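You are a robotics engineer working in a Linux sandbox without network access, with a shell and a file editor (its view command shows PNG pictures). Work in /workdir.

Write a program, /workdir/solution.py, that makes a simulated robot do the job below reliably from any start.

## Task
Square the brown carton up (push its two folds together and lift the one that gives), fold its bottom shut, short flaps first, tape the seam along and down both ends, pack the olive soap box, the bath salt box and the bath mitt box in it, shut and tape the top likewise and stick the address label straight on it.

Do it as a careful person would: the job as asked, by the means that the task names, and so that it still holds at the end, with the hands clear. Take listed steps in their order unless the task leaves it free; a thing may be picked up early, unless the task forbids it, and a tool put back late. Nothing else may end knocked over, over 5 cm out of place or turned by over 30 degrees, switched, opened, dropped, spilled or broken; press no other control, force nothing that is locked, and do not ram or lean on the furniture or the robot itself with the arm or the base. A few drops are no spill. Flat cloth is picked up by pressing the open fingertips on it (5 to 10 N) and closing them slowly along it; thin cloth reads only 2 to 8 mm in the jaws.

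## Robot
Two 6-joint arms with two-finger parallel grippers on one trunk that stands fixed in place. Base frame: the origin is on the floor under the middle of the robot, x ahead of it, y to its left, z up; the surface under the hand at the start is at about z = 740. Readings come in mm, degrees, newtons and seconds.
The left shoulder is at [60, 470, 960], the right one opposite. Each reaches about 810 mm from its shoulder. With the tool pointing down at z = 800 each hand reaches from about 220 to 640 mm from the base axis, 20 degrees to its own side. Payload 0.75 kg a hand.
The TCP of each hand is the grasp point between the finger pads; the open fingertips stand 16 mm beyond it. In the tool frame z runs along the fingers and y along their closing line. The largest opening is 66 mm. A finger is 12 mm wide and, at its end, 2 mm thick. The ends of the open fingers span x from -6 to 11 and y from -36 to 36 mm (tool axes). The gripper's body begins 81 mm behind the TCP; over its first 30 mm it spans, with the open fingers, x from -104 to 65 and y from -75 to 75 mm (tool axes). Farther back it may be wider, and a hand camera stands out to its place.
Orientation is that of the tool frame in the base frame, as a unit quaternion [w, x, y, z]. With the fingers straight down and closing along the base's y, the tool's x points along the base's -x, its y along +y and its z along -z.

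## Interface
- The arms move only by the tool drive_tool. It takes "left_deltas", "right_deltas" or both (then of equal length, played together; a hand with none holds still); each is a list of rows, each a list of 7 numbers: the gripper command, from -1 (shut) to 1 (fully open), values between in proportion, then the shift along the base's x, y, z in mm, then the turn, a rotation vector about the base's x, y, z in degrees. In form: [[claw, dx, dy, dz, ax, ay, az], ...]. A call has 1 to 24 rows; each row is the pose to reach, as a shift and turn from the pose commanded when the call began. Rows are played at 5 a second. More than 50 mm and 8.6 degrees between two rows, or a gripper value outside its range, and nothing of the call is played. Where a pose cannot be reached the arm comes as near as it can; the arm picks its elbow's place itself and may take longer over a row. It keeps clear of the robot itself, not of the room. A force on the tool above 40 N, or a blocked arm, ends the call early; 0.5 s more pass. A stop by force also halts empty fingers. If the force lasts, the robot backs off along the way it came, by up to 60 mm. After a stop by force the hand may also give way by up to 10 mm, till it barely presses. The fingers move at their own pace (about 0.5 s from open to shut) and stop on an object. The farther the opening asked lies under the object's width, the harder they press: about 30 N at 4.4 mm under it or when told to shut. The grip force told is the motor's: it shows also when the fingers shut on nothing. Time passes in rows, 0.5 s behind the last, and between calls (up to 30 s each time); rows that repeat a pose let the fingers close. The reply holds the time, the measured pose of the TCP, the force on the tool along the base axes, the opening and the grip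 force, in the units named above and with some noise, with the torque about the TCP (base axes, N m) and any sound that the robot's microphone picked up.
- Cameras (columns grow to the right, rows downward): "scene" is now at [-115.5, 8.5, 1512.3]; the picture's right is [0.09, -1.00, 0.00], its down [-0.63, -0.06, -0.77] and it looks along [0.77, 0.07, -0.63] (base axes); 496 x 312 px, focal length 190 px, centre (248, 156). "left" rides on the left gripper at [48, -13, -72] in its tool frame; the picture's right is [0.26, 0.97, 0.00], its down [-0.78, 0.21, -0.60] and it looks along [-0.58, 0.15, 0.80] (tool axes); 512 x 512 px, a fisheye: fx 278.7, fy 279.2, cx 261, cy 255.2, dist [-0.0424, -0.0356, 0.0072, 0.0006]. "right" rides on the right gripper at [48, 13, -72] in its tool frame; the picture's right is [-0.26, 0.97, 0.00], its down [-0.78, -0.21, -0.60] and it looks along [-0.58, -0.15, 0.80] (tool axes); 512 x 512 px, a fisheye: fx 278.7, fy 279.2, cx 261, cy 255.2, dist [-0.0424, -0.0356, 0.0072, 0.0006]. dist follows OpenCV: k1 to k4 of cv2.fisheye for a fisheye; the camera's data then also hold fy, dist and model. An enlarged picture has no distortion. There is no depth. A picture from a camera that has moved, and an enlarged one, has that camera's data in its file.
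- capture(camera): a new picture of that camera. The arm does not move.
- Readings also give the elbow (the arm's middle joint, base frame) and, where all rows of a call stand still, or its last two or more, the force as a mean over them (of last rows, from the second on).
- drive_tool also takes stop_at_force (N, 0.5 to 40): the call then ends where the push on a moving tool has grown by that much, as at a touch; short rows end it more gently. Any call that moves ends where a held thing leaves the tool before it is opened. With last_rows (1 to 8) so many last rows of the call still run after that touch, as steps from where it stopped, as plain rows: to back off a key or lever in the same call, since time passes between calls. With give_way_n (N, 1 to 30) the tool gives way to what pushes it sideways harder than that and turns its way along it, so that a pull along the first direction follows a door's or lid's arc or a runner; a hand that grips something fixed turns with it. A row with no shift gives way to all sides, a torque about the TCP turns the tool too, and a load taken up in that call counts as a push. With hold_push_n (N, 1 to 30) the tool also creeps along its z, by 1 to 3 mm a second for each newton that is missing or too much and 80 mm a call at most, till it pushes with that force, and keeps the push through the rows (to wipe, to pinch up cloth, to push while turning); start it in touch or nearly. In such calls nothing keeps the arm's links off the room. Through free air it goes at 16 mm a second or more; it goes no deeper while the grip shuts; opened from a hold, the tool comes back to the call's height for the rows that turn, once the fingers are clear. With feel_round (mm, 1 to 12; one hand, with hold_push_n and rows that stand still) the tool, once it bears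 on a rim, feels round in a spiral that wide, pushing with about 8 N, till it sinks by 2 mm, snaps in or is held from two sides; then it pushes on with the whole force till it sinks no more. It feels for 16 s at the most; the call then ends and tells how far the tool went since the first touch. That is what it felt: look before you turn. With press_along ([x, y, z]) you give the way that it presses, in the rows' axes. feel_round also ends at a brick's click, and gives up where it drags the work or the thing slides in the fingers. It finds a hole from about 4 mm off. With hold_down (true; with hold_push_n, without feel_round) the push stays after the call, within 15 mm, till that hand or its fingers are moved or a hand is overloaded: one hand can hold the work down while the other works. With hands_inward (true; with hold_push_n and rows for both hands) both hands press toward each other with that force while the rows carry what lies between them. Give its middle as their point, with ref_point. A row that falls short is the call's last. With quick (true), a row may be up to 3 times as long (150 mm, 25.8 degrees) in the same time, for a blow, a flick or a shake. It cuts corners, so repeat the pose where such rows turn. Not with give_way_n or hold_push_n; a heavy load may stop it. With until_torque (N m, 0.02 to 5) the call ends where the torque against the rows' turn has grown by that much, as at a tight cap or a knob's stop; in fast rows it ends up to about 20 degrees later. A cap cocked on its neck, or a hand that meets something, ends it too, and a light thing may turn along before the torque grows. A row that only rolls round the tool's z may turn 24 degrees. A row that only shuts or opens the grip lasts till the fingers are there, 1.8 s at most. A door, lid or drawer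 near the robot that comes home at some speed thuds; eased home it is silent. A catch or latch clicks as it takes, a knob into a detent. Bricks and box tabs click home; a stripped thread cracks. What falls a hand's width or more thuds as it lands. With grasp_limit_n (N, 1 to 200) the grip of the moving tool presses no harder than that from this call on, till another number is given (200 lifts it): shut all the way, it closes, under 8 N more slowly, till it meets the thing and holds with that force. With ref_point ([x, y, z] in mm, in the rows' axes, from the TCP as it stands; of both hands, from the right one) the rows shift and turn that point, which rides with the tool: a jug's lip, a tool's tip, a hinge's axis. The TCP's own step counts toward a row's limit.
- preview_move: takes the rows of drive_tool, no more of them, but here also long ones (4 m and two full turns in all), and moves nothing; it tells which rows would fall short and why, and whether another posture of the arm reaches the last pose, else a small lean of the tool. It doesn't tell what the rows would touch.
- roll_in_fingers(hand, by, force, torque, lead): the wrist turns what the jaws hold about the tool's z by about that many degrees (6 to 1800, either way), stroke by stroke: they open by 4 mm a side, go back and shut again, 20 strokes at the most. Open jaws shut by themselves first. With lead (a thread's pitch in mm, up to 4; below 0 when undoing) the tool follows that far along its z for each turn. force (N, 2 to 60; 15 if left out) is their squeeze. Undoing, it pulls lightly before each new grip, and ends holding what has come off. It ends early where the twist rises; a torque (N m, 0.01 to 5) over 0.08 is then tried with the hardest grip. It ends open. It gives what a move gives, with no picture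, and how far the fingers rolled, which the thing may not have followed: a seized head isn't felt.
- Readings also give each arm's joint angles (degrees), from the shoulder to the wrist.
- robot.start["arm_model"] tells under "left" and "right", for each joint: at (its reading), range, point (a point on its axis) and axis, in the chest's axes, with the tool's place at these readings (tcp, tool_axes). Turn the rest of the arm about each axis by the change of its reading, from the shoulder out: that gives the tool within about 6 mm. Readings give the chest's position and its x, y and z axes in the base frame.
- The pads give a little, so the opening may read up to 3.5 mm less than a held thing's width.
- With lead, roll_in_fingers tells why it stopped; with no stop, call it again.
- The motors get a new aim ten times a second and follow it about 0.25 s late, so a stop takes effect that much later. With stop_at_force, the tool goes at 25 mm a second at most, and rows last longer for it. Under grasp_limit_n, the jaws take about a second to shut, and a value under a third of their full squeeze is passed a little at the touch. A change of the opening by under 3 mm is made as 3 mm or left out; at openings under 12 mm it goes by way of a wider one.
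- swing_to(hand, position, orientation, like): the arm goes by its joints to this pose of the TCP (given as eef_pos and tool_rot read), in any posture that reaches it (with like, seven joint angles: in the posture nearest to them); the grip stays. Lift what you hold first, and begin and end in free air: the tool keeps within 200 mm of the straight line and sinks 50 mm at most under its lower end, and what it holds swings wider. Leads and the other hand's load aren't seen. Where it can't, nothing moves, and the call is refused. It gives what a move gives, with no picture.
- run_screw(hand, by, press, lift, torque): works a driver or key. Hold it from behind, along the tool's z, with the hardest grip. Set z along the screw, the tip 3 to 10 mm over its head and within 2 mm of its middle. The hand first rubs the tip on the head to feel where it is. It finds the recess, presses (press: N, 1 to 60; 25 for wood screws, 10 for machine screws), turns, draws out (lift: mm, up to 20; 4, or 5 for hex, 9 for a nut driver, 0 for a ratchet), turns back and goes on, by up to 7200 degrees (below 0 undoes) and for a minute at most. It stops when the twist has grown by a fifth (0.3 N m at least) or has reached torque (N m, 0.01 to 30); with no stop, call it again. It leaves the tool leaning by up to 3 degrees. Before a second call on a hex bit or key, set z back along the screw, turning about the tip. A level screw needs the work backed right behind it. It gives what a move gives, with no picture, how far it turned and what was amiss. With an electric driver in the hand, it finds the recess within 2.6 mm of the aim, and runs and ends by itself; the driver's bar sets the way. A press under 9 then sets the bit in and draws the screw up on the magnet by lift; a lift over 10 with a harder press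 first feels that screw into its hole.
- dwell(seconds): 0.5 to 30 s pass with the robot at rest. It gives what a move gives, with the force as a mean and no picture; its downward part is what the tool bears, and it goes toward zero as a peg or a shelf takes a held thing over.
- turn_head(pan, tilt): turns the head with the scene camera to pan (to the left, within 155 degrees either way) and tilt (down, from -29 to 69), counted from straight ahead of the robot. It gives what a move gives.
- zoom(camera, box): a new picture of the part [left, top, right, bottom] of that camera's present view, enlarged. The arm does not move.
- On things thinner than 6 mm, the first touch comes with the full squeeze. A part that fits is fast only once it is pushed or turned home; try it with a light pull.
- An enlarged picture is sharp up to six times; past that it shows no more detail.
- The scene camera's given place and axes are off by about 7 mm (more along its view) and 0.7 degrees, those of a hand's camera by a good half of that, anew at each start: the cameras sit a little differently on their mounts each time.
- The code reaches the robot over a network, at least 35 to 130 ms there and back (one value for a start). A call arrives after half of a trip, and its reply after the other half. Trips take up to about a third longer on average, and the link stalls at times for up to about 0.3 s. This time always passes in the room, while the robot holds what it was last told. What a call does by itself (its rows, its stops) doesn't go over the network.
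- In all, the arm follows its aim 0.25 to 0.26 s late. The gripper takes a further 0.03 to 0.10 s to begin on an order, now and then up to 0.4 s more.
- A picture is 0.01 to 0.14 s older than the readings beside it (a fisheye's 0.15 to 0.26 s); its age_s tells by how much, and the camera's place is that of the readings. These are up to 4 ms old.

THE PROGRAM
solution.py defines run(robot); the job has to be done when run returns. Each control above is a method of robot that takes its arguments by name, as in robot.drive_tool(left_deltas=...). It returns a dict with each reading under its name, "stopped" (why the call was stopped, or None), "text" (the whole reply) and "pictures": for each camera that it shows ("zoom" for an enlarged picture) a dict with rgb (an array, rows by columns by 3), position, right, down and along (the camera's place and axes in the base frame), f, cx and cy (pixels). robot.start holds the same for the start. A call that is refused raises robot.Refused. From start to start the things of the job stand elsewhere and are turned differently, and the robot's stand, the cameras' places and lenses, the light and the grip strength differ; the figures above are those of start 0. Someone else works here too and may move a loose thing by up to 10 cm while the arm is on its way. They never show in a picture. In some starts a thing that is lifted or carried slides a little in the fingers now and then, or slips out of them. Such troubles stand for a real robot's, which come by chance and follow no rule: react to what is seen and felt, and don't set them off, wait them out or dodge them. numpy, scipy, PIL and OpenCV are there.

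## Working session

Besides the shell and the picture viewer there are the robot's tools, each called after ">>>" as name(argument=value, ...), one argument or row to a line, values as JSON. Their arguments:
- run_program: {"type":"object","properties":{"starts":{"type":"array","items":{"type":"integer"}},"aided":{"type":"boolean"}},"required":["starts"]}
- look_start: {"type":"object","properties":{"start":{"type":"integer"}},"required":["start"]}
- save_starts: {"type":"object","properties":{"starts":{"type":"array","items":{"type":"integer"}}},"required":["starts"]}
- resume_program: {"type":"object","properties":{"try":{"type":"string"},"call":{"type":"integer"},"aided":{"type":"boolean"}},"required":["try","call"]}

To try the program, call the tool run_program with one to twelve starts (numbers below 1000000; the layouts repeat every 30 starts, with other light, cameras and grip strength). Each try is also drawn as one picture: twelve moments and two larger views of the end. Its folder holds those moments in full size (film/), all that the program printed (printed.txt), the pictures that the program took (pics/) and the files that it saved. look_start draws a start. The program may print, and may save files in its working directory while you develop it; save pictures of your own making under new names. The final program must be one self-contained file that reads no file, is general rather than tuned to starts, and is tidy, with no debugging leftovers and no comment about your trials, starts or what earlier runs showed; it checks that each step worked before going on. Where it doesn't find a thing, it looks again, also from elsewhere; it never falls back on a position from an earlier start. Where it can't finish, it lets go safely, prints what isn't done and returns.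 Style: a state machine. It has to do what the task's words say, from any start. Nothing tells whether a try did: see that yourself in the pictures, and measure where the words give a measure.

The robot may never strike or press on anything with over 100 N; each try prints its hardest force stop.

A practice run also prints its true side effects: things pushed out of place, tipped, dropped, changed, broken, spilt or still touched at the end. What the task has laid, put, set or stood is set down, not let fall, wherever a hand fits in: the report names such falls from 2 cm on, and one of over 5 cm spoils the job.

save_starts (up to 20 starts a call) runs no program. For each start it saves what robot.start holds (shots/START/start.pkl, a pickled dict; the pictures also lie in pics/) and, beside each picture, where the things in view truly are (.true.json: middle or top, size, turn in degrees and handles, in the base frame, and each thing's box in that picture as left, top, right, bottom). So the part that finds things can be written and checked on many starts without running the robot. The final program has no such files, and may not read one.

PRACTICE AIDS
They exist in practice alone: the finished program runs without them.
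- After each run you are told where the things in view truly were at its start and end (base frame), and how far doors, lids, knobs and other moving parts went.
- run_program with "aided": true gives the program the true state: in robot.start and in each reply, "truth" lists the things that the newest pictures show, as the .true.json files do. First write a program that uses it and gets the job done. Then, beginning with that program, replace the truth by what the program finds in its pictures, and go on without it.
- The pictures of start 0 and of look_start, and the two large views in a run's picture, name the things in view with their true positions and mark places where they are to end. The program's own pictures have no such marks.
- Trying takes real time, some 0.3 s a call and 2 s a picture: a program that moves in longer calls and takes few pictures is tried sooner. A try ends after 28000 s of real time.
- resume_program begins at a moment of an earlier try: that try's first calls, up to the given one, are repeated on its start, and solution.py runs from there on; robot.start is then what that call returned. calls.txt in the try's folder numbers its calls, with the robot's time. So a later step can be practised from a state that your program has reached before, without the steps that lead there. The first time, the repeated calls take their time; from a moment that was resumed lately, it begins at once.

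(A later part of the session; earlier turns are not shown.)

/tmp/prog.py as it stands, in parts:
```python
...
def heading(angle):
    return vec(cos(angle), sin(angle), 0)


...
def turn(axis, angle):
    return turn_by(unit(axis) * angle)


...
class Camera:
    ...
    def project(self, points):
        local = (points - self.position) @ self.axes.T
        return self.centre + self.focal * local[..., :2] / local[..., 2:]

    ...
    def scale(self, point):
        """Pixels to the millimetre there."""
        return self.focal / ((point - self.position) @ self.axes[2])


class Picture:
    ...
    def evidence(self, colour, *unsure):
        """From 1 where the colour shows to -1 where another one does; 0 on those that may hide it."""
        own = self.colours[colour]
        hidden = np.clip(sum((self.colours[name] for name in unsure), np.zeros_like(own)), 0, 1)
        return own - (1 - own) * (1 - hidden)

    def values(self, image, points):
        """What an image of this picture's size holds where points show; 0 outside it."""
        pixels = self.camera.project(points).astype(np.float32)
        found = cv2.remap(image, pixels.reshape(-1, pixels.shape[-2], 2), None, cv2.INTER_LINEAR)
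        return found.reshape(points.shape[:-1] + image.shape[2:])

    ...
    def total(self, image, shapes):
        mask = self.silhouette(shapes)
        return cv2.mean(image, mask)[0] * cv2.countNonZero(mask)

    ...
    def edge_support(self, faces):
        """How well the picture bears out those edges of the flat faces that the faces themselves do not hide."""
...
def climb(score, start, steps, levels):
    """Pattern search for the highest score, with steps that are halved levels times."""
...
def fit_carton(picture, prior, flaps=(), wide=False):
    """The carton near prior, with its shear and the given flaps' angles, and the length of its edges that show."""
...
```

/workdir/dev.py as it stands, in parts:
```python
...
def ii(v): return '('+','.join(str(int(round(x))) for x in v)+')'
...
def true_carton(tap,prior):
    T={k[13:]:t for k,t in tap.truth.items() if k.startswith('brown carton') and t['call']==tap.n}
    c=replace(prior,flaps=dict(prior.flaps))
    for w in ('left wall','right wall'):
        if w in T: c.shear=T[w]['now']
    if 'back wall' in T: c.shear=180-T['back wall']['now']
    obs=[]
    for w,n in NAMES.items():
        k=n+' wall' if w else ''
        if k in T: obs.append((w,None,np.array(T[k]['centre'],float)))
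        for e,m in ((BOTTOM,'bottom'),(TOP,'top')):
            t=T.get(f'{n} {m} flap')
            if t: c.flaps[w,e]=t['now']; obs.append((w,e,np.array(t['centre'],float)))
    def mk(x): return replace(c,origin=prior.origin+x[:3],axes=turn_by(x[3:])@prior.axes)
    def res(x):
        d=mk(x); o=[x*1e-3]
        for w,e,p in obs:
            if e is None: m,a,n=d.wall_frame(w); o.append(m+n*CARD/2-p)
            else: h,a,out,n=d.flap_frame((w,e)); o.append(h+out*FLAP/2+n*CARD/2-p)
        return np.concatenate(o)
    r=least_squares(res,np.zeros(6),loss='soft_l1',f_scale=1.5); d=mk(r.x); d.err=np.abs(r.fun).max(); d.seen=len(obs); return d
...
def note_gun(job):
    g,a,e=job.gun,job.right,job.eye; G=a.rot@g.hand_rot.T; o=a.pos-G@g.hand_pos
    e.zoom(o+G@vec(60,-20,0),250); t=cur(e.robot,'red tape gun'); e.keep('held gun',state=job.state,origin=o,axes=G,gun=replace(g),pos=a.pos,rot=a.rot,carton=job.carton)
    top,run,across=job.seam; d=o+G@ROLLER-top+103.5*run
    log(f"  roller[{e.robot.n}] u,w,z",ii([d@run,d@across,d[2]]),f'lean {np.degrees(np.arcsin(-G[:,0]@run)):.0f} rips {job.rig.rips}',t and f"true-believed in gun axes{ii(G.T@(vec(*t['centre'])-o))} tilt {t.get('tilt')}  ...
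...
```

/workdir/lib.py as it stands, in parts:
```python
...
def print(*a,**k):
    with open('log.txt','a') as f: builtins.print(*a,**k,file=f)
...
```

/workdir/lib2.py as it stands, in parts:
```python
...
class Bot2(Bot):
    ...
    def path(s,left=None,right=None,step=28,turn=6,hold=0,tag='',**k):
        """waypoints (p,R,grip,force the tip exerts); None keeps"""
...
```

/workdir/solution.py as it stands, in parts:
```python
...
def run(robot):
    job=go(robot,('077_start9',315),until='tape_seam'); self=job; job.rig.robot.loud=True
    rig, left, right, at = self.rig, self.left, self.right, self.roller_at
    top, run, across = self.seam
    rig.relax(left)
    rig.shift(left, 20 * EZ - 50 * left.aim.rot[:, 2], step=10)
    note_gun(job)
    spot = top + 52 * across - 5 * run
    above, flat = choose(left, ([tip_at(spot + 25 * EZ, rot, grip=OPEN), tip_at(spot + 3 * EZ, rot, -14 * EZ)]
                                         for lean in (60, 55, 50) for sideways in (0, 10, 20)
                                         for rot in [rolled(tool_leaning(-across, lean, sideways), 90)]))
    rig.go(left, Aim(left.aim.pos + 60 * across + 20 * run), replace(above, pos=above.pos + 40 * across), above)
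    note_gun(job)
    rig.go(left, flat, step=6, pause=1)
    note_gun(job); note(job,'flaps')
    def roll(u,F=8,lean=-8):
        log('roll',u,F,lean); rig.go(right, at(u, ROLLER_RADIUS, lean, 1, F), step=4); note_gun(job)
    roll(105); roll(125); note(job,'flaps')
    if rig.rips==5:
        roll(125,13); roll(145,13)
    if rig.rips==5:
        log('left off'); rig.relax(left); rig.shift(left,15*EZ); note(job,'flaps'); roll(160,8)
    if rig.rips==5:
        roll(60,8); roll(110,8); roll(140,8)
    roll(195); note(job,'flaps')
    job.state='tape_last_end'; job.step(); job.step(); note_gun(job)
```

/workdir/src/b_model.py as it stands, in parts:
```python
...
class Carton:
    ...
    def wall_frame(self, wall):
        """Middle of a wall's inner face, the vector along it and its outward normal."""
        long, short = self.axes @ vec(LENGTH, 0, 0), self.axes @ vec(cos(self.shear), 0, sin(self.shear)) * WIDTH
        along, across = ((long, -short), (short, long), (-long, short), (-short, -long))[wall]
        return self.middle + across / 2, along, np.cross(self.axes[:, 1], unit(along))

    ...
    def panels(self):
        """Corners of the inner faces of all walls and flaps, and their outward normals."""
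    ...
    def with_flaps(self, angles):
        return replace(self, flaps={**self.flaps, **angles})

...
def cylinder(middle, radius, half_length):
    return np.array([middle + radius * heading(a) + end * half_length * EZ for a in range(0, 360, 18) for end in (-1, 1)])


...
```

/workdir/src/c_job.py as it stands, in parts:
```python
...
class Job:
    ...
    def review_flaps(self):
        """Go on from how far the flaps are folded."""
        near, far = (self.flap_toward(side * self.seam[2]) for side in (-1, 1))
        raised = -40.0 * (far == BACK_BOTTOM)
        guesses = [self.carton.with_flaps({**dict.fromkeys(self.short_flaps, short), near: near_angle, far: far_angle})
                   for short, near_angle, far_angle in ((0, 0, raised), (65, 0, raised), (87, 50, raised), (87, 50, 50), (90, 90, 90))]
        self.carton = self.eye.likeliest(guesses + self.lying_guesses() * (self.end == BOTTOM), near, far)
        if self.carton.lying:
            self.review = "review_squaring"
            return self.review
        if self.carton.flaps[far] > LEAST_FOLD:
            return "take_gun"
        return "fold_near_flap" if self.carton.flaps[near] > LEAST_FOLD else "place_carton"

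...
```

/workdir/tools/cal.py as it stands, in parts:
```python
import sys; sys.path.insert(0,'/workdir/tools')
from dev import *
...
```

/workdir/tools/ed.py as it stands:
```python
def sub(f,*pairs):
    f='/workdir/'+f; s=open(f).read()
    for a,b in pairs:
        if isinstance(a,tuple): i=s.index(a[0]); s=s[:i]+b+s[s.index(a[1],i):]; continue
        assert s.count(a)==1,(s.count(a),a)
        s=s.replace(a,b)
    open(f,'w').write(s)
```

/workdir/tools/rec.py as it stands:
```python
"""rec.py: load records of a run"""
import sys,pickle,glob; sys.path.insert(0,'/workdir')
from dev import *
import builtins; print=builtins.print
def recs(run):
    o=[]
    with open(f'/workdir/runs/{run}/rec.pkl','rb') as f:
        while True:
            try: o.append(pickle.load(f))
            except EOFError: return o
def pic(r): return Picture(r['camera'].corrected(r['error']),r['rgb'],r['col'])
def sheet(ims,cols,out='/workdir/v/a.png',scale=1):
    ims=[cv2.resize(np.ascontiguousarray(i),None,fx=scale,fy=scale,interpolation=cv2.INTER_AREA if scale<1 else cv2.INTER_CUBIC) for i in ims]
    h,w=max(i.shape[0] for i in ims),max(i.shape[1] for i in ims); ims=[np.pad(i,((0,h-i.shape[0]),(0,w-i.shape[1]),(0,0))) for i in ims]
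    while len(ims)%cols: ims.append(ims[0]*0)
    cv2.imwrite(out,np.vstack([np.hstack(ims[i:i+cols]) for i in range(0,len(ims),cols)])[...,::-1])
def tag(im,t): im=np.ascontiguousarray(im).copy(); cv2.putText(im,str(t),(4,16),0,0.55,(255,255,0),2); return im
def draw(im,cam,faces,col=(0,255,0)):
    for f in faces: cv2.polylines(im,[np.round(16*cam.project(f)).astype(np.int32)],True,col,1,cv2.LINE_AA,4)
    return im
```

View /workdir/v/a.png

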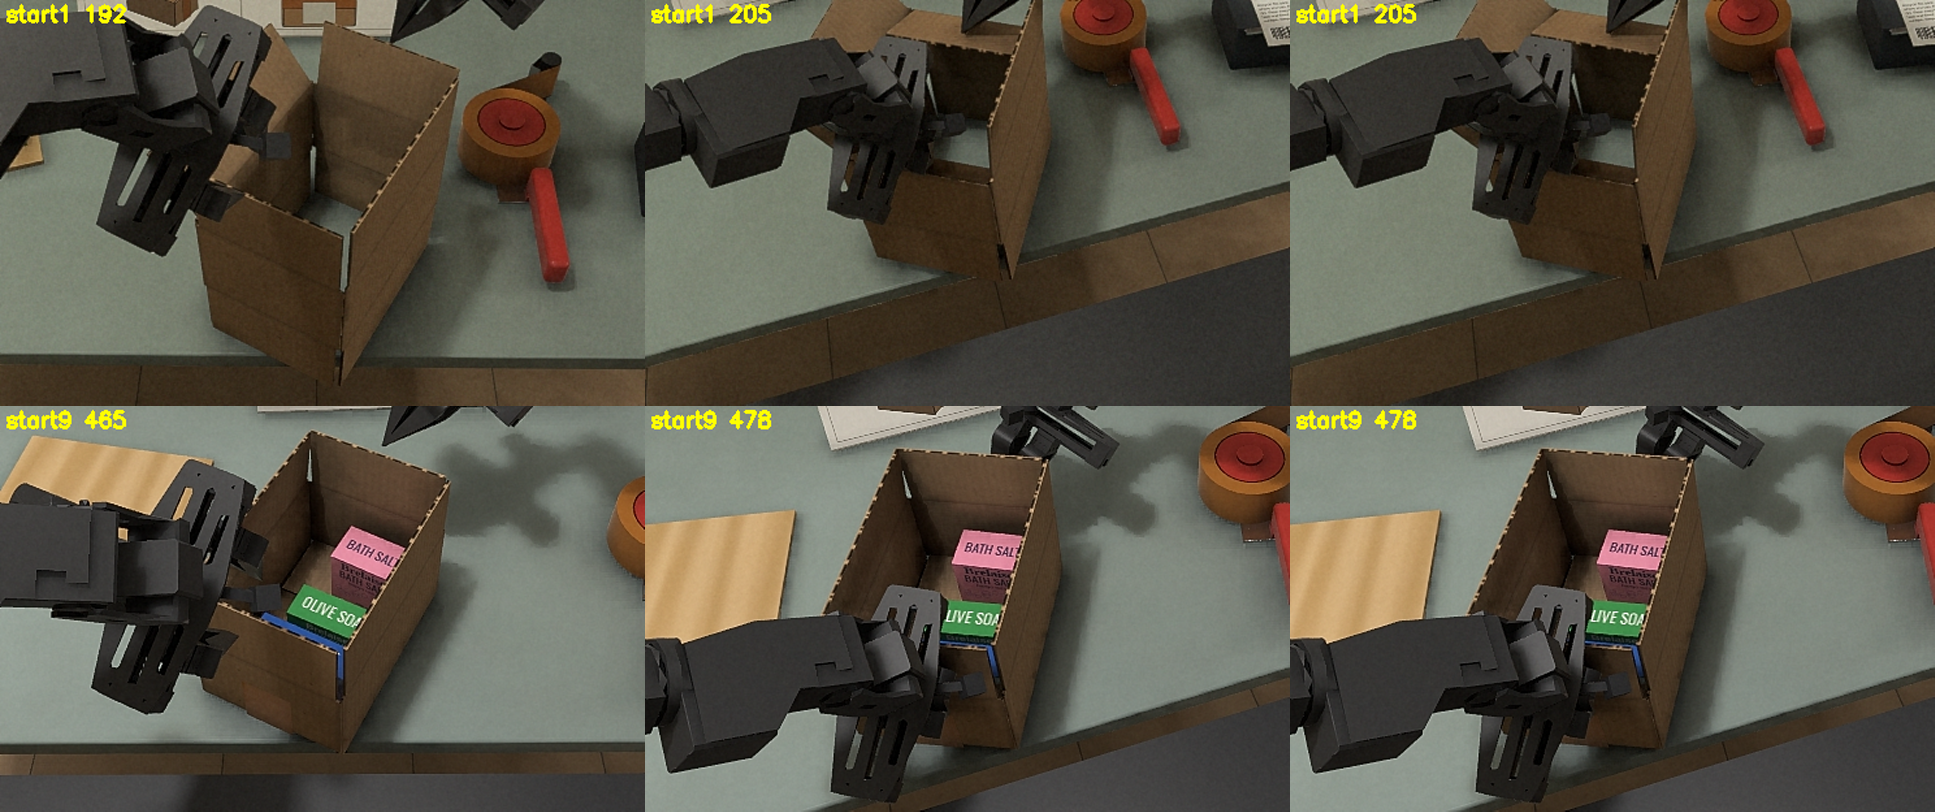

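```bash
cd /workdir; cat > /tmp/s.py <<'E'
import sys; sys.path.insert(0,'/workdir/tools')
from rec import *
for run,calls in (('077_start1',(192,205)),('077_start9',(465,478,506,519))):
    seen=set()
    for r in recs(run):
        if r['call'] in calls and r['call'] not in seen:
            seen.add(r['call']); print(run,r['call'],[(t['name'].replace('brown carton ',''),ii(t['centre']),t.get('now')) for t in r['truth'] if 'flap' in t['name'] or 'mitt' in t['name']])
import glob,json
for f in sorted(glob.glob('/workdir/runs/077_start9/pics/*.png'))[-24:]: print(f.split('/')[-1],end=' ')
E
python /tmp/s.py; echo; grep -iE "top flap turns" runs/077_start9/*.txt | head -2 | cut -c1-900; ls runs/077_start9 runs/077_start9/film | tr '\n' ' '
```

```text
077_start1 192 [('bath mitt box', '(558,497,779)', None), ('back bottom flap', '(433,60,935)', -39.2), ('front bottom flap', '(352,-86,943)', 0.1), ('left bottom flap', '(298,28,939)', 0.0), ('back top flap', '(422,40,775)', -0.0), ('front top flap', '(352,-85,775)', 1.0), ('right bottom flap', '(480,-76,938)', -9.4), ('right top flap', '(475,-73,779)', -0.0)]
077_start1 205 [('bath mitt box', '(558,497,779)', None), ('back bottom flap', '(446,57,939)', -39.2), ('front bottom flap', '(364,-90,947)', -3.6), ('left bottom flap', '(330,8,887)', 132.7), ('back top flap', '(428,39,780)', 2.7), ('front top flap', '(357,-85,780)', -1.9), ('left top flap', '(303,24,788)', 0.0), ('right bottom flap', '(461,-55,917)', 69.4)]
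077_start9 465 [('bath mitt box', '(308,27,778)', None), ('back bottom flap', '(374,44,742)', 90.2), ('front bottom flap', '(344,-22,742)', 90.2), ('left bottom flap', '(417,-21,746)', 89.9), ('back top flap', '(390,72,874)', 5.6), ('left top flap', '(449,-37,870)', -0.5), ('front top flap', '(327,-53,874)', -0.3), ('right top flap', '(270,59,870)', 1.5)]
077_start9 478 [('bath mitt box', '(317,7,778)', None), ('back bottom flap', '(383,27,742)', 90.2), ('front bottom flap', '(355,-40,742)', 90.2), ('left bottom flap', '(428,-36,745)', 89.8), ('back top flap', '(397,56,874)', 5.6), ('left top flap', '(460,-50,870)', 1.5), ('front top flap', '(340,-72,874)', -0.3), ('right top flap', '(279,37,870)', 2.6)]
077_start9 506 [('bath mitt box', '(319,21,778)', None), ('back bottom flap', '(375,44,742)', 89.9), ('front bottom flap', '(342,-21,742)', 89.9), ('left bottom flap', '(415,-22,746)', 89.7), ('back top flap', '(390,72,874)', 5.9), ('left top flap', '(446,-39,870)', 1.2), ('front top flap', '(324,-52,874)', -0.3), ('right top flap', '(271,62,870)', 1.0)]
077_start9 519 [('bath mitt box', '(333,2,778)', None), ('back bottom flap', '(388,24,742)', 90.0), ('front bottom flap', '(356,-40,742)', 89.9), ('left bottom flap', '(429,-42,745)', 89.7), ('back top flap', '(404,52,874)', 5.9), ('left top flap', '(459,-58,870)', 1.5), ('front top flap', '(338,-71,874)', -0.3), ('right top flap', '(285,42,870)', 2.5)]
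524_zoom.png 526_scene.png 527_zoom.png 528_zoom.png 535_scene.png 536_zoom.png 537_zoom.png 540_zoom.png 541_zoom.png 542_zoom.png 546_zoom.png 551_zoom.png 554_zoom.png 555_zoom.png 556_zoom.png 559_zoom.png 560_zoom.png 561_zoom.png 563_scene.png 564_zoom.png 565_zoom.png 567_scene.png 568_zoom.png 569_zoom.png 
runs/077_start9: calls.txt film film.png log.txt pics printed.txt rec.pkl solution.py state0.pkl state109.pkl state110.pkl state142.pkl state155.pkl state179.pkl state192.pkl state210.pkl state224.pkl state229.pkl state231.pkl state243.pkl state244.pkl state246.pkl state262.pkl state273.pkl state286.pkl state298.pkl state305.pkl state315.pkl state323.pkl state328.pkl state331.pkl state343.pkl state360.pkl state372.pkl state402.pkl state433.pkl state46.pkl state462.pkl state478.pkl state483.pkl state487.pkl state501.pkl state519.pkl state57.pkl state80.pkl  runs/077_start9/film: 00_0s.png 01_36s.png 02_78s.png 03_118s.png 04_174s.png 05_241s.png 06_317s.png 07_437s.png 08_605s.png 09_753s.png 10_788s.png 11_824s.png 
```

```bash
cd /workdir; sed -n '/== survey/,$p' runs/077_start38/log.txt | cut -c1-170 | grep -v "box\[" | head -32; echo; sed -n '/== survey/,$p' runs/077_start54/log.txt | cut -c1-170 | grep -v "box\[" | head -40
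```

```text
== survey @46
  wide[48] mid(498,-81,746) u-108 uz=0 vz=0 th=2 B(0,0,0,0) T(0,0,0,0) 
  tape gun[51] (497,-351) -11 None
  lane 302.0 770
== slide_flat @57
  look[60] mid(496,-81,746) u-108 uz=0 vz=0 th=2 B(0,0,0,0) T(0,0,0,0)  ERR(3,1,0) yaw0 th0 
  look[67] mid(498,-82,746) u-108 uz=0 vz=0 th=2 B(0,0,0,0) T(0,0,0,0)  ERR(4,0,0) yaw0 th0 
  look[77] mid(458,-59,746) u-92 uz=0 vz=0 th=2 B(0,0,0,0) T(0,0,0,0)  err(4,2,0) yaw-1 tilt0
== slide_flat @77
== raise_flap @77
  shadow 0.09
  look[81] mid(458,-59,746) u-92 uz=0 vz=0 th=2 B(0,0,0,0) T(0,0,0,0)  ERR(4,2,0) yaw-1 th0 
  look[103] mid(458,-62,746) u-90 uz=0 vz=0 th=2 B(0,0,-41,0) T(0,0,0,0)  err(1,0,0) yaw1 tilt0
== raise_flap @103
  shadow 1.54
== open_carton @104
  look[107] mid(459,-59,746) u-90 uz=0 vz=0 th=2 B(0,0,-41,0) T(0,0,0,0)  ERR(3,3,0) yaw1 th0 
  pushed[125] mid(455,-58,749) u-90 uz=0 vz=0 th=4 B(0,0,-42,0) T(0,0,0,0)
  calib [18, 19] [ 0.2 -0.5  0.4  0.3  5.2 -5.7] [-0.8 -0.  -0.2  1.1  0.5  0.6] [-0.2 -0.2  0.2  1.  -1.7 -3. ] [np.float64(-0.0), np.float64(-0.2)]
  wide[139] mid(460,-57,747) u-89 uz=0 vz=0 th=2 B(0,0,-39,0) T(0,0,0,0)  err(4,1,0) yaw1 tilt0
  look[139] mid(460,-57,747) u-89 uz=0 vz=0 th=2 B(0,0,-39,0) T(0,0,0,0)  err(4,1,0) yaw1 tilt0
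!! open carton: the carton has stayed flat
== recover @139
== review_squaring @140
  wide[144] mid(460,-57,746) u-90 uz=0 vz=0 th=2 B(0,0,-39,0) T(0,0,0,0)  err(5,1,0) yaw0 tilt0
== slide_flat @144
== raise_flap @144
  shadow 1.64
== open_carton @145
  look[148] mid(463,-57,746) u-90 uz=0 vz=0 th=2 B(0,0,-41,0) T(0,0,0,0)  ERR(9,1,-3) yaw0 th-2 
  pushed[166] mid(454,-53,750) u-89 uz=0 vz=0 th=5 B(0,0,-39,0) T(0,0,0,0)
  calib [18, 19] [ 0.2 -0.5  0.4  0.5  5.1 -5.9] [-0.8 -0.  -0.2  1.1  0.5  0.5] [-0.2 -0.2  0.2  1.  -1.7 -3. ] [np.float64(-0.0), np.float64(-0.1), np.float64(-0.2)]

== survey @46
  wide[48] mid(456,114,746) u-136 uz=0 vz=0 th=2 B(0,0,0,0) T(0,0,0,0) 
  tape gun[51] (498,-142) 6 None
  lane 302.0 700
== slide_flat @57
  wide[62] mid(456,115,746) u-135 uz=0 vz=0 th=2 B(0,0,0,0) T(0,0,0,0)  ERR(2,-2,0) yaw-0 th0 
  look[62] mid(456,115,746) u-135 uz=0 vz=0 th=2 B(0,0,0,0) T(0,0,0,0)  ERR(2,-2,0) yaw-0 th0 
  look[69] mid(456,114,746) u-136 uz=0 vz=0 th=2 B(0,0,0,0) T(0,0,0,0)  ERR(1,-3,0) yaw-1 th0 
  look[79] mid(448,111,746) u-90 uz=0 vz=0 th=2 B(0,0,0,0) T(0,0,0,0) 
== slide_flat @79
== raise_flap @79
  shadow 0.09
  look[83] mid(447,112,746) u-90 uz=0 vz=0 th=2 B(0,0,0,0) T(0,0,0,0)  ERR(3,-2,0) yaw-1 th0 
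  look[108] mid(463,104,746) u-94 uz=0 vz=0 th=2 B(0,0,-41,0) T(0,0,0,0) 
== raise_flap @108
  shadow 1.74
== open_carton @109
  look[112] mid(463,104,746) u-94 uz=0 vz=0 th=2 B(0,0,-41,0) T(0,0,0,0)  ERR(5,-3,0) yaw-1 th0 {(2, -1): -10}
  pushed[129] mid(463,189,813) u-93 uz=-0 vz=0 th=99 B(0,0,-31,0) T(0,0,0,0)
  calib [19, 18] [ 0.4 -0.1 -0.7 -6.6  4.9 13.2] [ 1.5  0.2 -0.1 -2.5 -1.5 -1. ] [-1.5 -0.3 -0.1  2.4  1.6 -4.4] [np.float64(0.8), np.float64(-0.2)]
  look[137] mid(450,118,781) u-95 uz=0 vz=0 th=32 B(0,0,-27,0) T(0,0,0,0)  err(5,-3,0) yaw-1 tilt0
== make_room @137
  look[140] mid(450,117,781) u-94 uz=0 vz=0 th=32 B(0,0,-27,0) T(0,0,0,0)  ERR(4,-4,0) yaw-1 th-0 
  carried[144] mid(446,62,793) u-89 uz=-0 vz=-0 th=44 B(0,0,-27,0) T(0,0,0,0)
  look[150] mid(448,65,780) u-90 uz=0 vz=0 th=31 B(0,0,-27,0) T(0,0,0,0)  err(4,-4,0) yaw-1 tilt0
== make_room @150
== square @150
  look[153] mid(447,65,779) u-89 uz=0 vz=0 th=30 B(0,0,-27,0) T(0,0,0,0)  ERR(2,-4,-1) yaw-0 th-1 
  pushed[165] mid(442,193,793) u-84 uz=0 vz=-0 th=135 B(0,1,4,-2) T(1,0,0,0)
  look[173] mid(446,145,813) u-85 uz=0 vz=0 th=92 B(0,0,3,0) T(0,0,0,0)  err(-1,0,0) yaw0 tilt0
== stand_up @173
!! stand up: the work is out of the left arm's reach
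== recover @173
== review_squaring @174
  wide[176] mid(450,146,813) u-85 uz=0 vz=0 th=91 B(0,0,3,0) T(0,0,0,0)  err(3,2,0) yaw0 tilt0
  look[177] mid(451,146,813) u-85 uz=0 vz=0 th=91 B(0,0,9,0) T(0,0,0,0)  err(4,2,0) yaw0 tilt0
== stand_up @177
!! stand up: the work is out of the left arm's reach
== recover @177
== review_squaring @178
```

```bash
cd /workdir; cat > /tmp/s.py <<'E'
import sys; sys.path.insert(0,'/workdir/tools')
from rec import *
ims=[]
for run in ('077_start9','077_start12','077_start59','077_start1'):
    for r in recs(run):
        if r['kind']=='note' and r['tag'] in('held',) and r['state']=='fold_short_flaps':
            t=r['true']; e=BOTTOM if r['prior'].axes[2,1]<0 else TOP
            ims.append(tag(r['rgb'],f"{run[4:]} {r['call']} {t.flaps[1,e]:.0f} {t.flaps[3,e]:.0f}"))
print(len(ims)); sheet(ims[:8],4)
E
python /tmp/s.py; grep -hE "^  (folded|over|held|short)" runs/077_start12/log.txt runs/077_start59/log.txt | cut -c1-120
```

```text
7
  short [37, 37] 25 56 17
  folded[188] mid(359,-4,859) u-27 uz=-0 vz=-90 th=88 B(1,114,-39,110) T(0,0,6,0)
  over[191] mid(360,-6,860) u-27 uz=-1 vz=-89 th=87 B(1,116,-39,108) T(-4,0,6,0)
  held[194] mid(360,-8,859) u-27 uz=0 vz=-90 th=89 B(1,96,-39,106) T(-1,0,2,0)
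  over[283] mid(388,-17,808) u-24 uz=1 vz=-89 th=89 B(90,90,90,90) T(1,0,0,0)
  short [27, 35] 24 54 24
  folded[402] mid(359,21,790) u152 uz=0 vz=90 th=89 B(90,90,90,90) T(2,107,0,110)
  over[405] mid(359,21,790) u152 uz=0 vz=90 th=89 B(90,90,90,90) T(2,100,-2,110)
  held[408] mid(359,21,790) u152 uz=0 vz=90 th=89 B(90,90,90,90) T(2,99,-2,97)
  short [38, 38] 23 55 15
  folded[238] mid(359,-4,859) u-28 uz=-0 vz=-90 th=87 B(1,113,-46,111) T(-4,1,6,1)
  over[241] mid(360,-5,860) u-28 uz=-1 vz=-89 th=87 B(0,114,-46,108) T(-4,1,6,1)
  held[244] mid(360,-9,859) u-28 uz=-0 vz=-90 th=89 B(0,96,-46,106) T(-1,1,3,1)
  over[348] mid(383,-5,810) u152 uz=1 vz=89 th=90 B(90,90,90,90) T(1,1,0,0)
  short [37, 37] 25 53 25
  folded[462] mid(357,22,790) u30 uz=0 vz=90 th=90 B(90,90,90,90) T(2,108,0,107)
  over[465] mid(357,22,790) u30 uz=0 vz=90 th=90 B(90,90,90,90) T(2,103,0,107)
  held[468] mid(358,22,790) u30 uz=0 vz=90 th=90 B(90,90,90,90) T(2,101,0,97)
```

View /workdir/v/a.png

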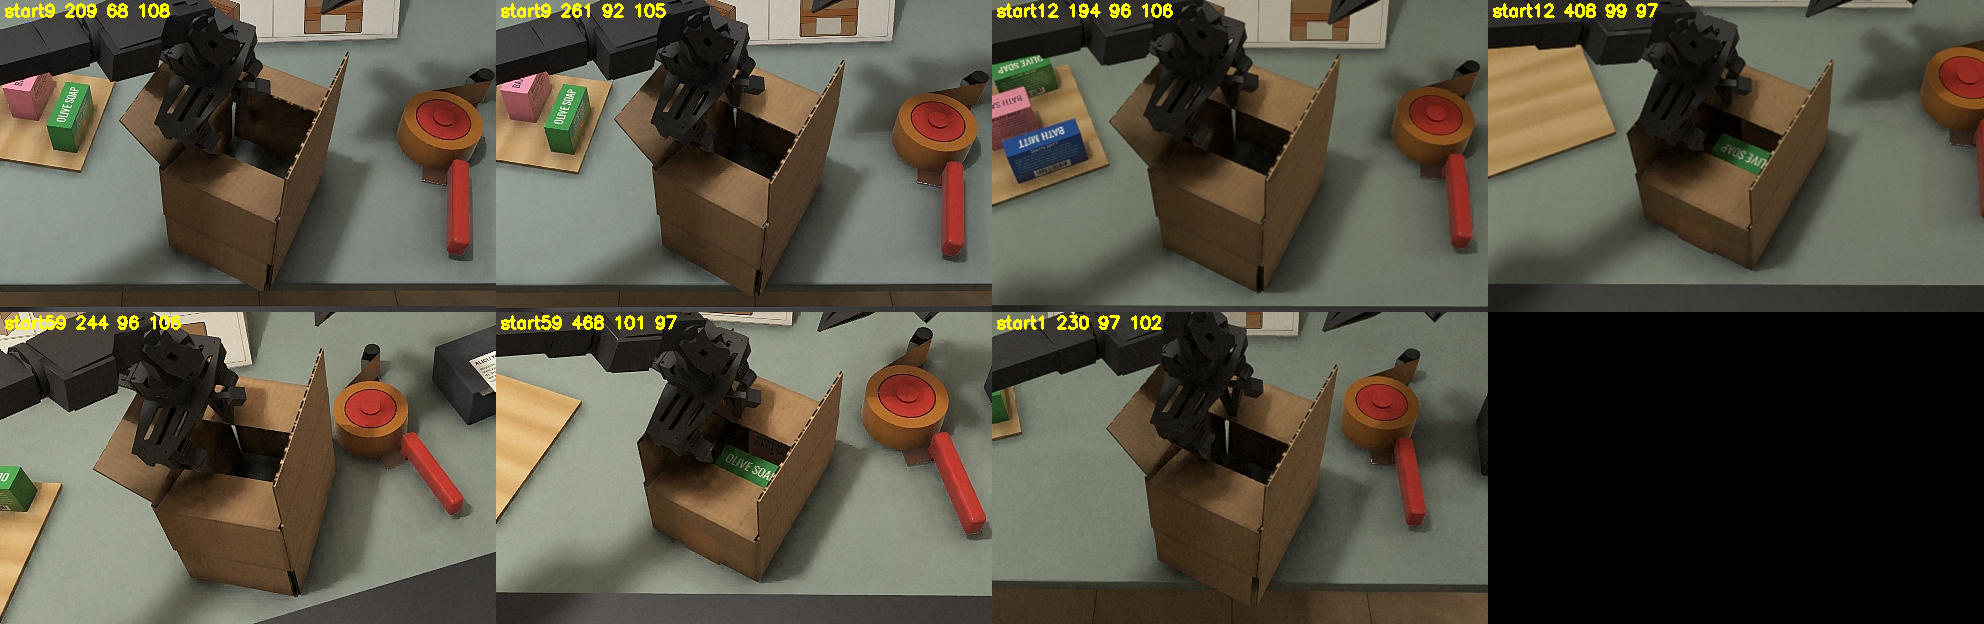

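```bash
cd /workdir; cat > /tmp/s.py <<'E'
import sys; sys.path.insert(0,'/workdir/tools')
from rec import *
import glob,time
sys.path.insert(0,'/workdir/tools')
from ed import sub
runs=[d.split('/')[-1] for d in sorted(glob.glob('/workdir/runs/07[2-7]_*')) if os.path.exists(d+'/rec.pkl')]
def edge(p,c):
    faces,n=c.panels(); out=np.sum(n*(p.camera.position-faces[:,0]),axis=1)>0
    return p.edge_support(faces+CARD*n[:,None]*out[:,None,None])
def ang(p,c,f,lo,hi):
    A=np.arange(lo,hi,2.); s=np.array([edge(p,c.with_flaps({f:a})) for a in A])/p.camera.scale(c.middle); return A[s.argmax()],round(s.max()-np.median(s))
for run in runs:
    rs=recs(run)
    for i,r in enumerate(rs):
        if r['kind']=='note' and r['tag']=='held' and r['state']=='fold_short_flaps' and r['true'].seen>2:
            t=r['true']; e=BOTTOM if r['prior'].axes[2,1]<0 else TOP; p=pic(r)
            fl=[(1,e),(3,e)]; c,_=fit_carton(p,r['prior'].with_flaps(dict.fromkeys(fl,100.)))
            fl.sort(key=lambda f:-c.wall_frame(f[0])[0][0])
            print(run,r['call'],[(round(t.flaps[f]),ang(p,c,f,50,120)) for f in fl])
        if r['kind']=='carton' and r['found'] and r['prior'].shear<10 and r['prior'].flaps[BACK_BOTTOM]==-41 and rs[i-1]['kind']=='carton' and rs[i-1]['prior'].flaps[BACK_BOTTOM]==0:
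            tr=[t['now'] for q in rs[i:i+3] for t in q['truth'] if 'back bottom' in t['name']]
            print('   flat',run,r['call'],tr[:1],ang(pic(r),r['found'],BACK_BOTTOM,-70,1))
E
python /tmp/s.py
```

```text
   flat 072_start1 96 [-42.4] (np.float64(-14.0), 26)
   flat 072_start12 92 [-42.7] (np.float64(-54.0), 28)
   flat 072_start16 96 [-42.1] (np.float64(-38.0), 22)
   flat 072_start3 94 [-42.9] (np.float64(-10.0), 29)
072_start3 181 [(97, (np.float64(102.0), 49)), (104, (np.float64(104.0), 53))]
072_start3 376 [(95, (np.float64(94.0), 72)), (97, (np.float64(100.0), 25))]
   flat 072_start4 95 [-39.9] (np.float64(-4.0), 32)
   flat 072_start9 96 [0.0] (np.float64(0.0), 103)
   flat 075_start1 103 [-41.5] (np.float64(-14.0), 72)
   flat 075_start12 98 [-42.8] (np.float64(-40.0), 99)
075_start12 196 [(95, (np.float64(100.0), 56)), (105, (np.float64(106.0), 53))]
   flat 075_start38 102 [-41.9] (np.float64(-40.0), 112)
075_start38 200 [(91, (np.float64(90.0), 66)), (108, (np.float64(104.0), 30))]
   flat 075_start54 102 [-31.6] (np.float64(-28.0), 134)
075_start54 199 [(0, (np.float64(80.0), 15)), (-1, (np.float64(80.0), 29))]
   flat 075_start59 100 [-40.7] (np.float64(-40.0), 88)
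075_start59 192 [(96, (np.float64(92.0), 19)), (106, (np.float64(108.0), 20))]
   flat 075_start9 106 [-41.0] (np.float64(-40.0), 91)
   flat 077_start1 105 [-41.4] (np.float64(-40.0), 87)
077_start1 230 [(97, (np.float64(94.0), 44)), (102, (np.float64(102.0), 28))]
   flat 077_start12 101 [-42.7] (np.float64(-42.0), 85)
077_start12 194 [(96, (np.float64(100.0), 44)), (106, (np.float64(108.0), 41))]
077_start12 408 [(99, (np.float64(98.0), 57)), (97, (np.float64(80.0), 20))]
   flat 077_start38 103 [-41.8] (np.float64(-40.0), 122)
   flat 077_start54 108 [-31.2] (np.float64(-28.0), 134)
   flat 077_start59 102 [-41.7] (np.float64(-38.0), 102)
077_start59 244 [(96, (np.float64(96.0), 36)), (106, (np.float64(110.0), 42))]
077_start59 468 [(101, (np.float64(94.0), 22)), (97, (np.float64(60.0), 7))]
   flat 077_start9 109 [-41.3] (np.float64(-40.0), 95)
077_start9 209 [(68, (np.float64(68.0), 37)), (108, (np.float64(108.0), 22))]
077_start9 261 [(92, (np.float64(90.0), 53)), (105, (np.float64(104.0), 42))]
```

```bash
cd /workdir; cat > /tmp/s.py <<'E'
import sys; sys.path.insert(0,'/workdir/tools')
from rec import *
import glob,time
runs=[d.split('/')[-1] for d in sorted(glob.glob('/workdir/runs/07[2-9]_*')) if os.path.exists(d+'/rec.pkl')]
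ROLLER_SHAPE=cylinder(ROLLER,12.5,24)
ims=[]
for run in runs:
    for r in recs(run):
        if r['kind']=='held gun' and r['state']=='take_gun':
            p=pic(r); g=r['gun']; G=r['axes']; o=r['origin']
            t=[t for t in r['truth'] if 'gun' in t['name']]
            red,amber=p.evidence('red','dark'),p.evidence('amber','dark','white'); roll=np.maximum(red,p.evidence('amber','dark'))
            def pose(x):
                S=turn(G[:,1],x[0]); return r['pos']+S@(o-r['pos'])+x[1]*S@G[:,0],S@G
            def sc(x,k):
                oo,A=pose(x); h,hub,tape,ro=(oo+s@A.T for s in (HANDLE_SHAPE,HUB_SHAPE,ROLL_SHAPE,ROLLER_SHAPE))
                v=p.total(red,[h,hub])+p.total(roll,[tape])
                if k: v+=2*p.total(amber,[ro])
                if k>1:
                    lead=oo+np.array([(80,-8,-24),(80,-8,24),(147,-58,24),(147,-58,-24)])@A.T
                    v+=4*p.edge_support(lead[None])
                return v-3*x[1]**2
            out=[]
            for k in (0,1,2):
                _,x=max((climb(lambda x:sc(x,k),(a,0),(4,4),4) for a in (0,-12,12)),key=lambda f:f[0]); oo,A=pose(x); out.append((round(x[0],1),round(x[1]),ii(G.T@(oo+A@ROLLER-o-G@ROLLER))))
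            print(run,r['call'],t and (ii(G.T@(vec(*t[0]['centre'])-o)),t[0].get('tilt')),*[f'{a} {b} {c} |' for a,b,c in out])
            im=r['rgb'].copy()
            for s in (HUB_SHAPE,ROLL_SHAPE,ROLLER_SHAPE):
                cv2.polylines(im,[cv2.convexHull(np.round(16*p.camera.project(oo+s@A.T)).astype(np.int32))],True,(0,255,0),1,cv2.LINE_AA,4)
            draw(im,p.camera,[oo+np.array([(80,-8,-24),(80,-8,24),(147,-58,24),(147,-58,-24)])@A.T],(0,0,255))
            ims.append(tag(im[:,130:380],f"{run[9:]} {r['call']}"))
sheet(ims[:16],8)
E
python /tmp/s.py
```

```text
072_start3 213 ('(-5,0,-5)', 94) 7.5 -2 (-2,0,-26) | 7.0 -2 (-3,0,-24) | 7.0 -2 (-3,0,-24) |
072_start3 414 ('(-5,0,-5)', 93) 7.0 -4 (-5,0,-24) | 5.0 -2 (-3,0,-17) | 4.0 -2 (-3,0,-14) |
077_start1 269 ('(-3,-3,0)', 93) 6.0 -1 (-1,0,-21) | 6.0 0 (-1,0,-21) | 6.0 0 (-1,0,-21) |
077_start1 327 ('(-3,-3,-1)', 92) 6.0 0 (0,0,-21) | 4.0 0 (1,0,-14) | 3.0 0 (1,0,-10) |
077_start1 376 ('(-3,-3,0)', 91) 5.5 0 (0,0,-19) | 4.0 1 (1,0,-14) | 4.0 1 (1,0,-14) |
077_start12 231 ('(-2,1,-1)', 92) 4.5 -2 (-2,0,-15) | 4.0 -2 (-2,0,-14) | 3.5 -2 (-2,0,-12) |
077_start12 447 ('(-3,0,-1)', 92) 4.0 -3 (-3,0,-14) | 3.0 -3 (-3,0,-10) | 2.0 -2 (-2,0,-7) |
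077_start12 505 ('(-1,2,-1)', 91) 4.0 -2 (-2,0,-14) | 2.5 -2 (-1,0,-9) | 1.5 -2 (-2,0,-5) |
077_start12 554 ('(-2,1,-1)', 92) 4.0 -2 (-2,0,-14) | 3.0 -2 (-1,0,-10) | 2.0 -1 (-1,0,-7) |
077_start12 600 ('(-2,1,-1)', 92) 3.0 -2 (-1,0,-10) | 2.0 -2 (-2,0,-7) | 2.0 0 (0,0,-7) |
077_start59 289 ('(-2,-3,1)', 93) 5.0 2 (2,0,-17) | 5.0 0 (-1,0,-17) | 4.0 -1 (-1,0,-14) |
077_start59 510 ('(-1,-1,-12)', 105) 16.0 0 (-5,0,-55) | 15.0 -1 (-5,0,-52) | 15.0 -1 (-5,0,-52) |
077_start59 569 ('(-3,-3,0)', 93) 8.0 -3 (-4,0,-27) | 4.5 -1 (-1,0,-15) | 4.5 0 (-1,0,-16) |
077_start59 618 ('(-3,-5,0)', 93) 7.0 -2 (-3,0,-24) | 3.5 2 (2,0,-12) | 4.0 2 (2,0,-14) |
077_start9 298 ('(-3,-1,-4)', 92) 5.5 -1 (-1,0,-19) | 5.5 -1 (-1,0,-19) | 5.0 0 (-1,0,-17) |
```

View /workdir/v/a.png

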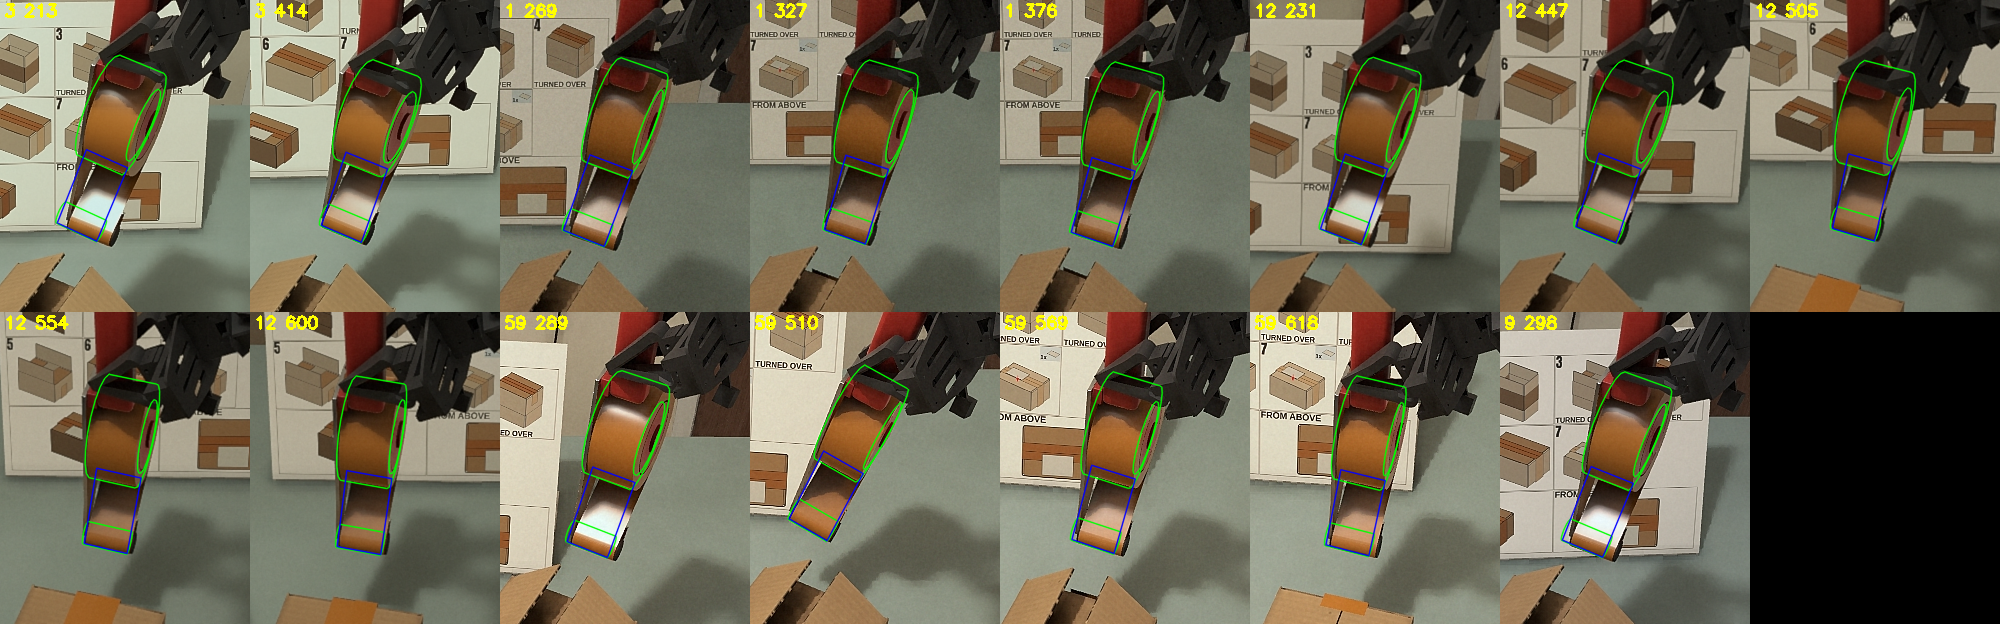

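```bash
cd /workdir; cat > /tmp/s.py <<'E'
import sys; sys.path.insert(0,'/workdir/tools')
from rec import *
import glob,time
runs=[d.split('/')[-1] for d in sorted(glob.glob('/workdir/runs/07[2-9]_*')) if os.path.exists(d+'/rec.pkl')]
def seam(c):
    u=c.axes[:,0]; run=u*np.sign(u@heading(150)); return c.middle+(HEIGHT+CARD)/2*EZ,run,np.cross(run,EZ)
ims=[]
for run in runs:
    rs=recs(run); after=False
    for r in rs:
        if r['kind']=='held gun' and r['state']=='tape_seam':
            p=pic(r); c,e=fit_carton(p,r['carton'])
            class T: truth={t['name']:dict(t,call=0) for t in r['truth']}; n=0
            t=true_carton(T,c); _,rn,ac=seam(c)
            print(run,r['call'],'fit',round(e),'err run,across',ii([(c.middle-t.middle)@rn,(c.middle-t.middle)@ac]),'prior err',ii([(r['carton'].middle-t.middle)@rn,(r['carton'].middle-t.middle)@ac]))
        if r['kind']=='held gun' and r['state']=='tape_last_end': after=True
        if after and r['kind']=='carton' and r['found']:
            after=False; c=r['found']; p=pic(r); top,rn,ac=seam(c)
            W=np.arange(-54,55,6.)
            path=[top+a*rn for a in np.arange(-95,96,19)]+[top+103.5*rn-d*EZ for d in (10,20,30,40,50)]
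            pts=np.array(path)[:,None]+W[None,:,None]*ac
            v=p.values(cv2.GaussianBlur(p.warmth,(0,0),1),pts)
            side=np.median(v[:,np.abs(W)>40],axis=1)
            print('   ',run,r['call'],ii(100*(np.minimum(v[:,W==-12],v[:,W==12])[:,0]-side)),'top prof',ii(100*(np.median(v[:11],axis=0)-np.median(side[:11]))[3:-3]))
            ims.append(tag(r['rgb'][:,100:400],f"{run[9:]} {r['call']}"))
sheet(ims,6)
E
python /tmp/s.py
```

```text
072_start3 235 fit 758 err run,across (-1,-1) prior err (-1,-1)
    072_start3 255 (1,0,0,-2,0,-1,35,63,61,60,42,41,41,40,39,39) top prof (0,0,1,1,0,-1,42,0,1,2,2,1,1)
072_start3 437 fit 680 err run,across (0,-1) prior err (1,-2)
    072_start3 457 (1,-1,-1,0,64,61,61,59,58,56,33,31,24,23,12,3) top prof (0,0,12,56,56,56,55,57,57,57,33,0,0)
077_start1 289 fit 290 err run,across (-21,3) prior err (-100,3)
    077_start1 311 (-1,-3,-3,-2,-3,-48,-52,-4,0,23,-20,1,2,-1,3,-1) top prof (1,1,0,0,-2,0,-2,7,12,8,14,32,-2)
077_start12 251 fit 599 err run,across (0,0) prior err (0,-1)
    077_start12 271 (79,64,65,65,66,66,64,66,65,63,65,42,37,36,32,30) top prof (0,0,34,65,65,65,65,66,66,66,21,1,0)
077_start12 467 fit 301 err run,across (-41,0) prior err (-74,-13)
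    077_start12 489 (69,63,64,62,61,61,59,55,53,0,-1,7,37,43,-23,-38) top prof (0,0,15,60,61,61,60,60,61,60,33,0,0)
077_start12 620 fit 528 err run,across (-3,0) prior err (-3,-1)
    077_start12 640 (69,64,60,61,58,59,57,55,51,47,47,36,-11,-43,-26,-1) top prof (0,0,16,60,59,60,59,58,60,60,33,0,-1)
077_start59 314 fit -23 err run,across (-103,2) prior err (-87,-52)
    077_start59 336 (65,-1,-1,3,61,61,59,0,-1,0,-1,-2,0,1,0,2) top prof (0,0,1,1,1,0,47,0,1,2,1,0,1)
077_start59 532 fit 343 err run,across (-15,-1) prior err (-65,-10)
    077_start59 554 (-1,-3,-2,-2,-47,-31,-27,-1,0,15,-17,-2,-1,6,40,47) top prof (1,1,0,-1,-2,17,-2,3,11,13,14,38,-5)
077_start9 323 fit 514 err run,across (-1,0) prior err (0,-17)
    077_start9 343 (72,66,66,64,19,-1,0,-1,0,0,-24,-3,1,-1,-3,-1) top prof (-1,0,0,1,1,-1,44,19,18,18,7,0,1)
079_start9 318 fit -81 err run,across (-4,2) prior err (3,1)
079_start9 321 fit 130 err run,across (-9,1) prior err (3,1)
079_start9 323 fit 21 err run,across (-12,1) prior err (1,-8)
079_start9 326 fit -99 err run,across (-14,9) prior err (-2,-18)
079_start9 328 fit 46 err run,across (-9,5) prior err (-1,-18)
079_start9 331 fit 634 err run,across (1,1) prior err (2,-18)
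```

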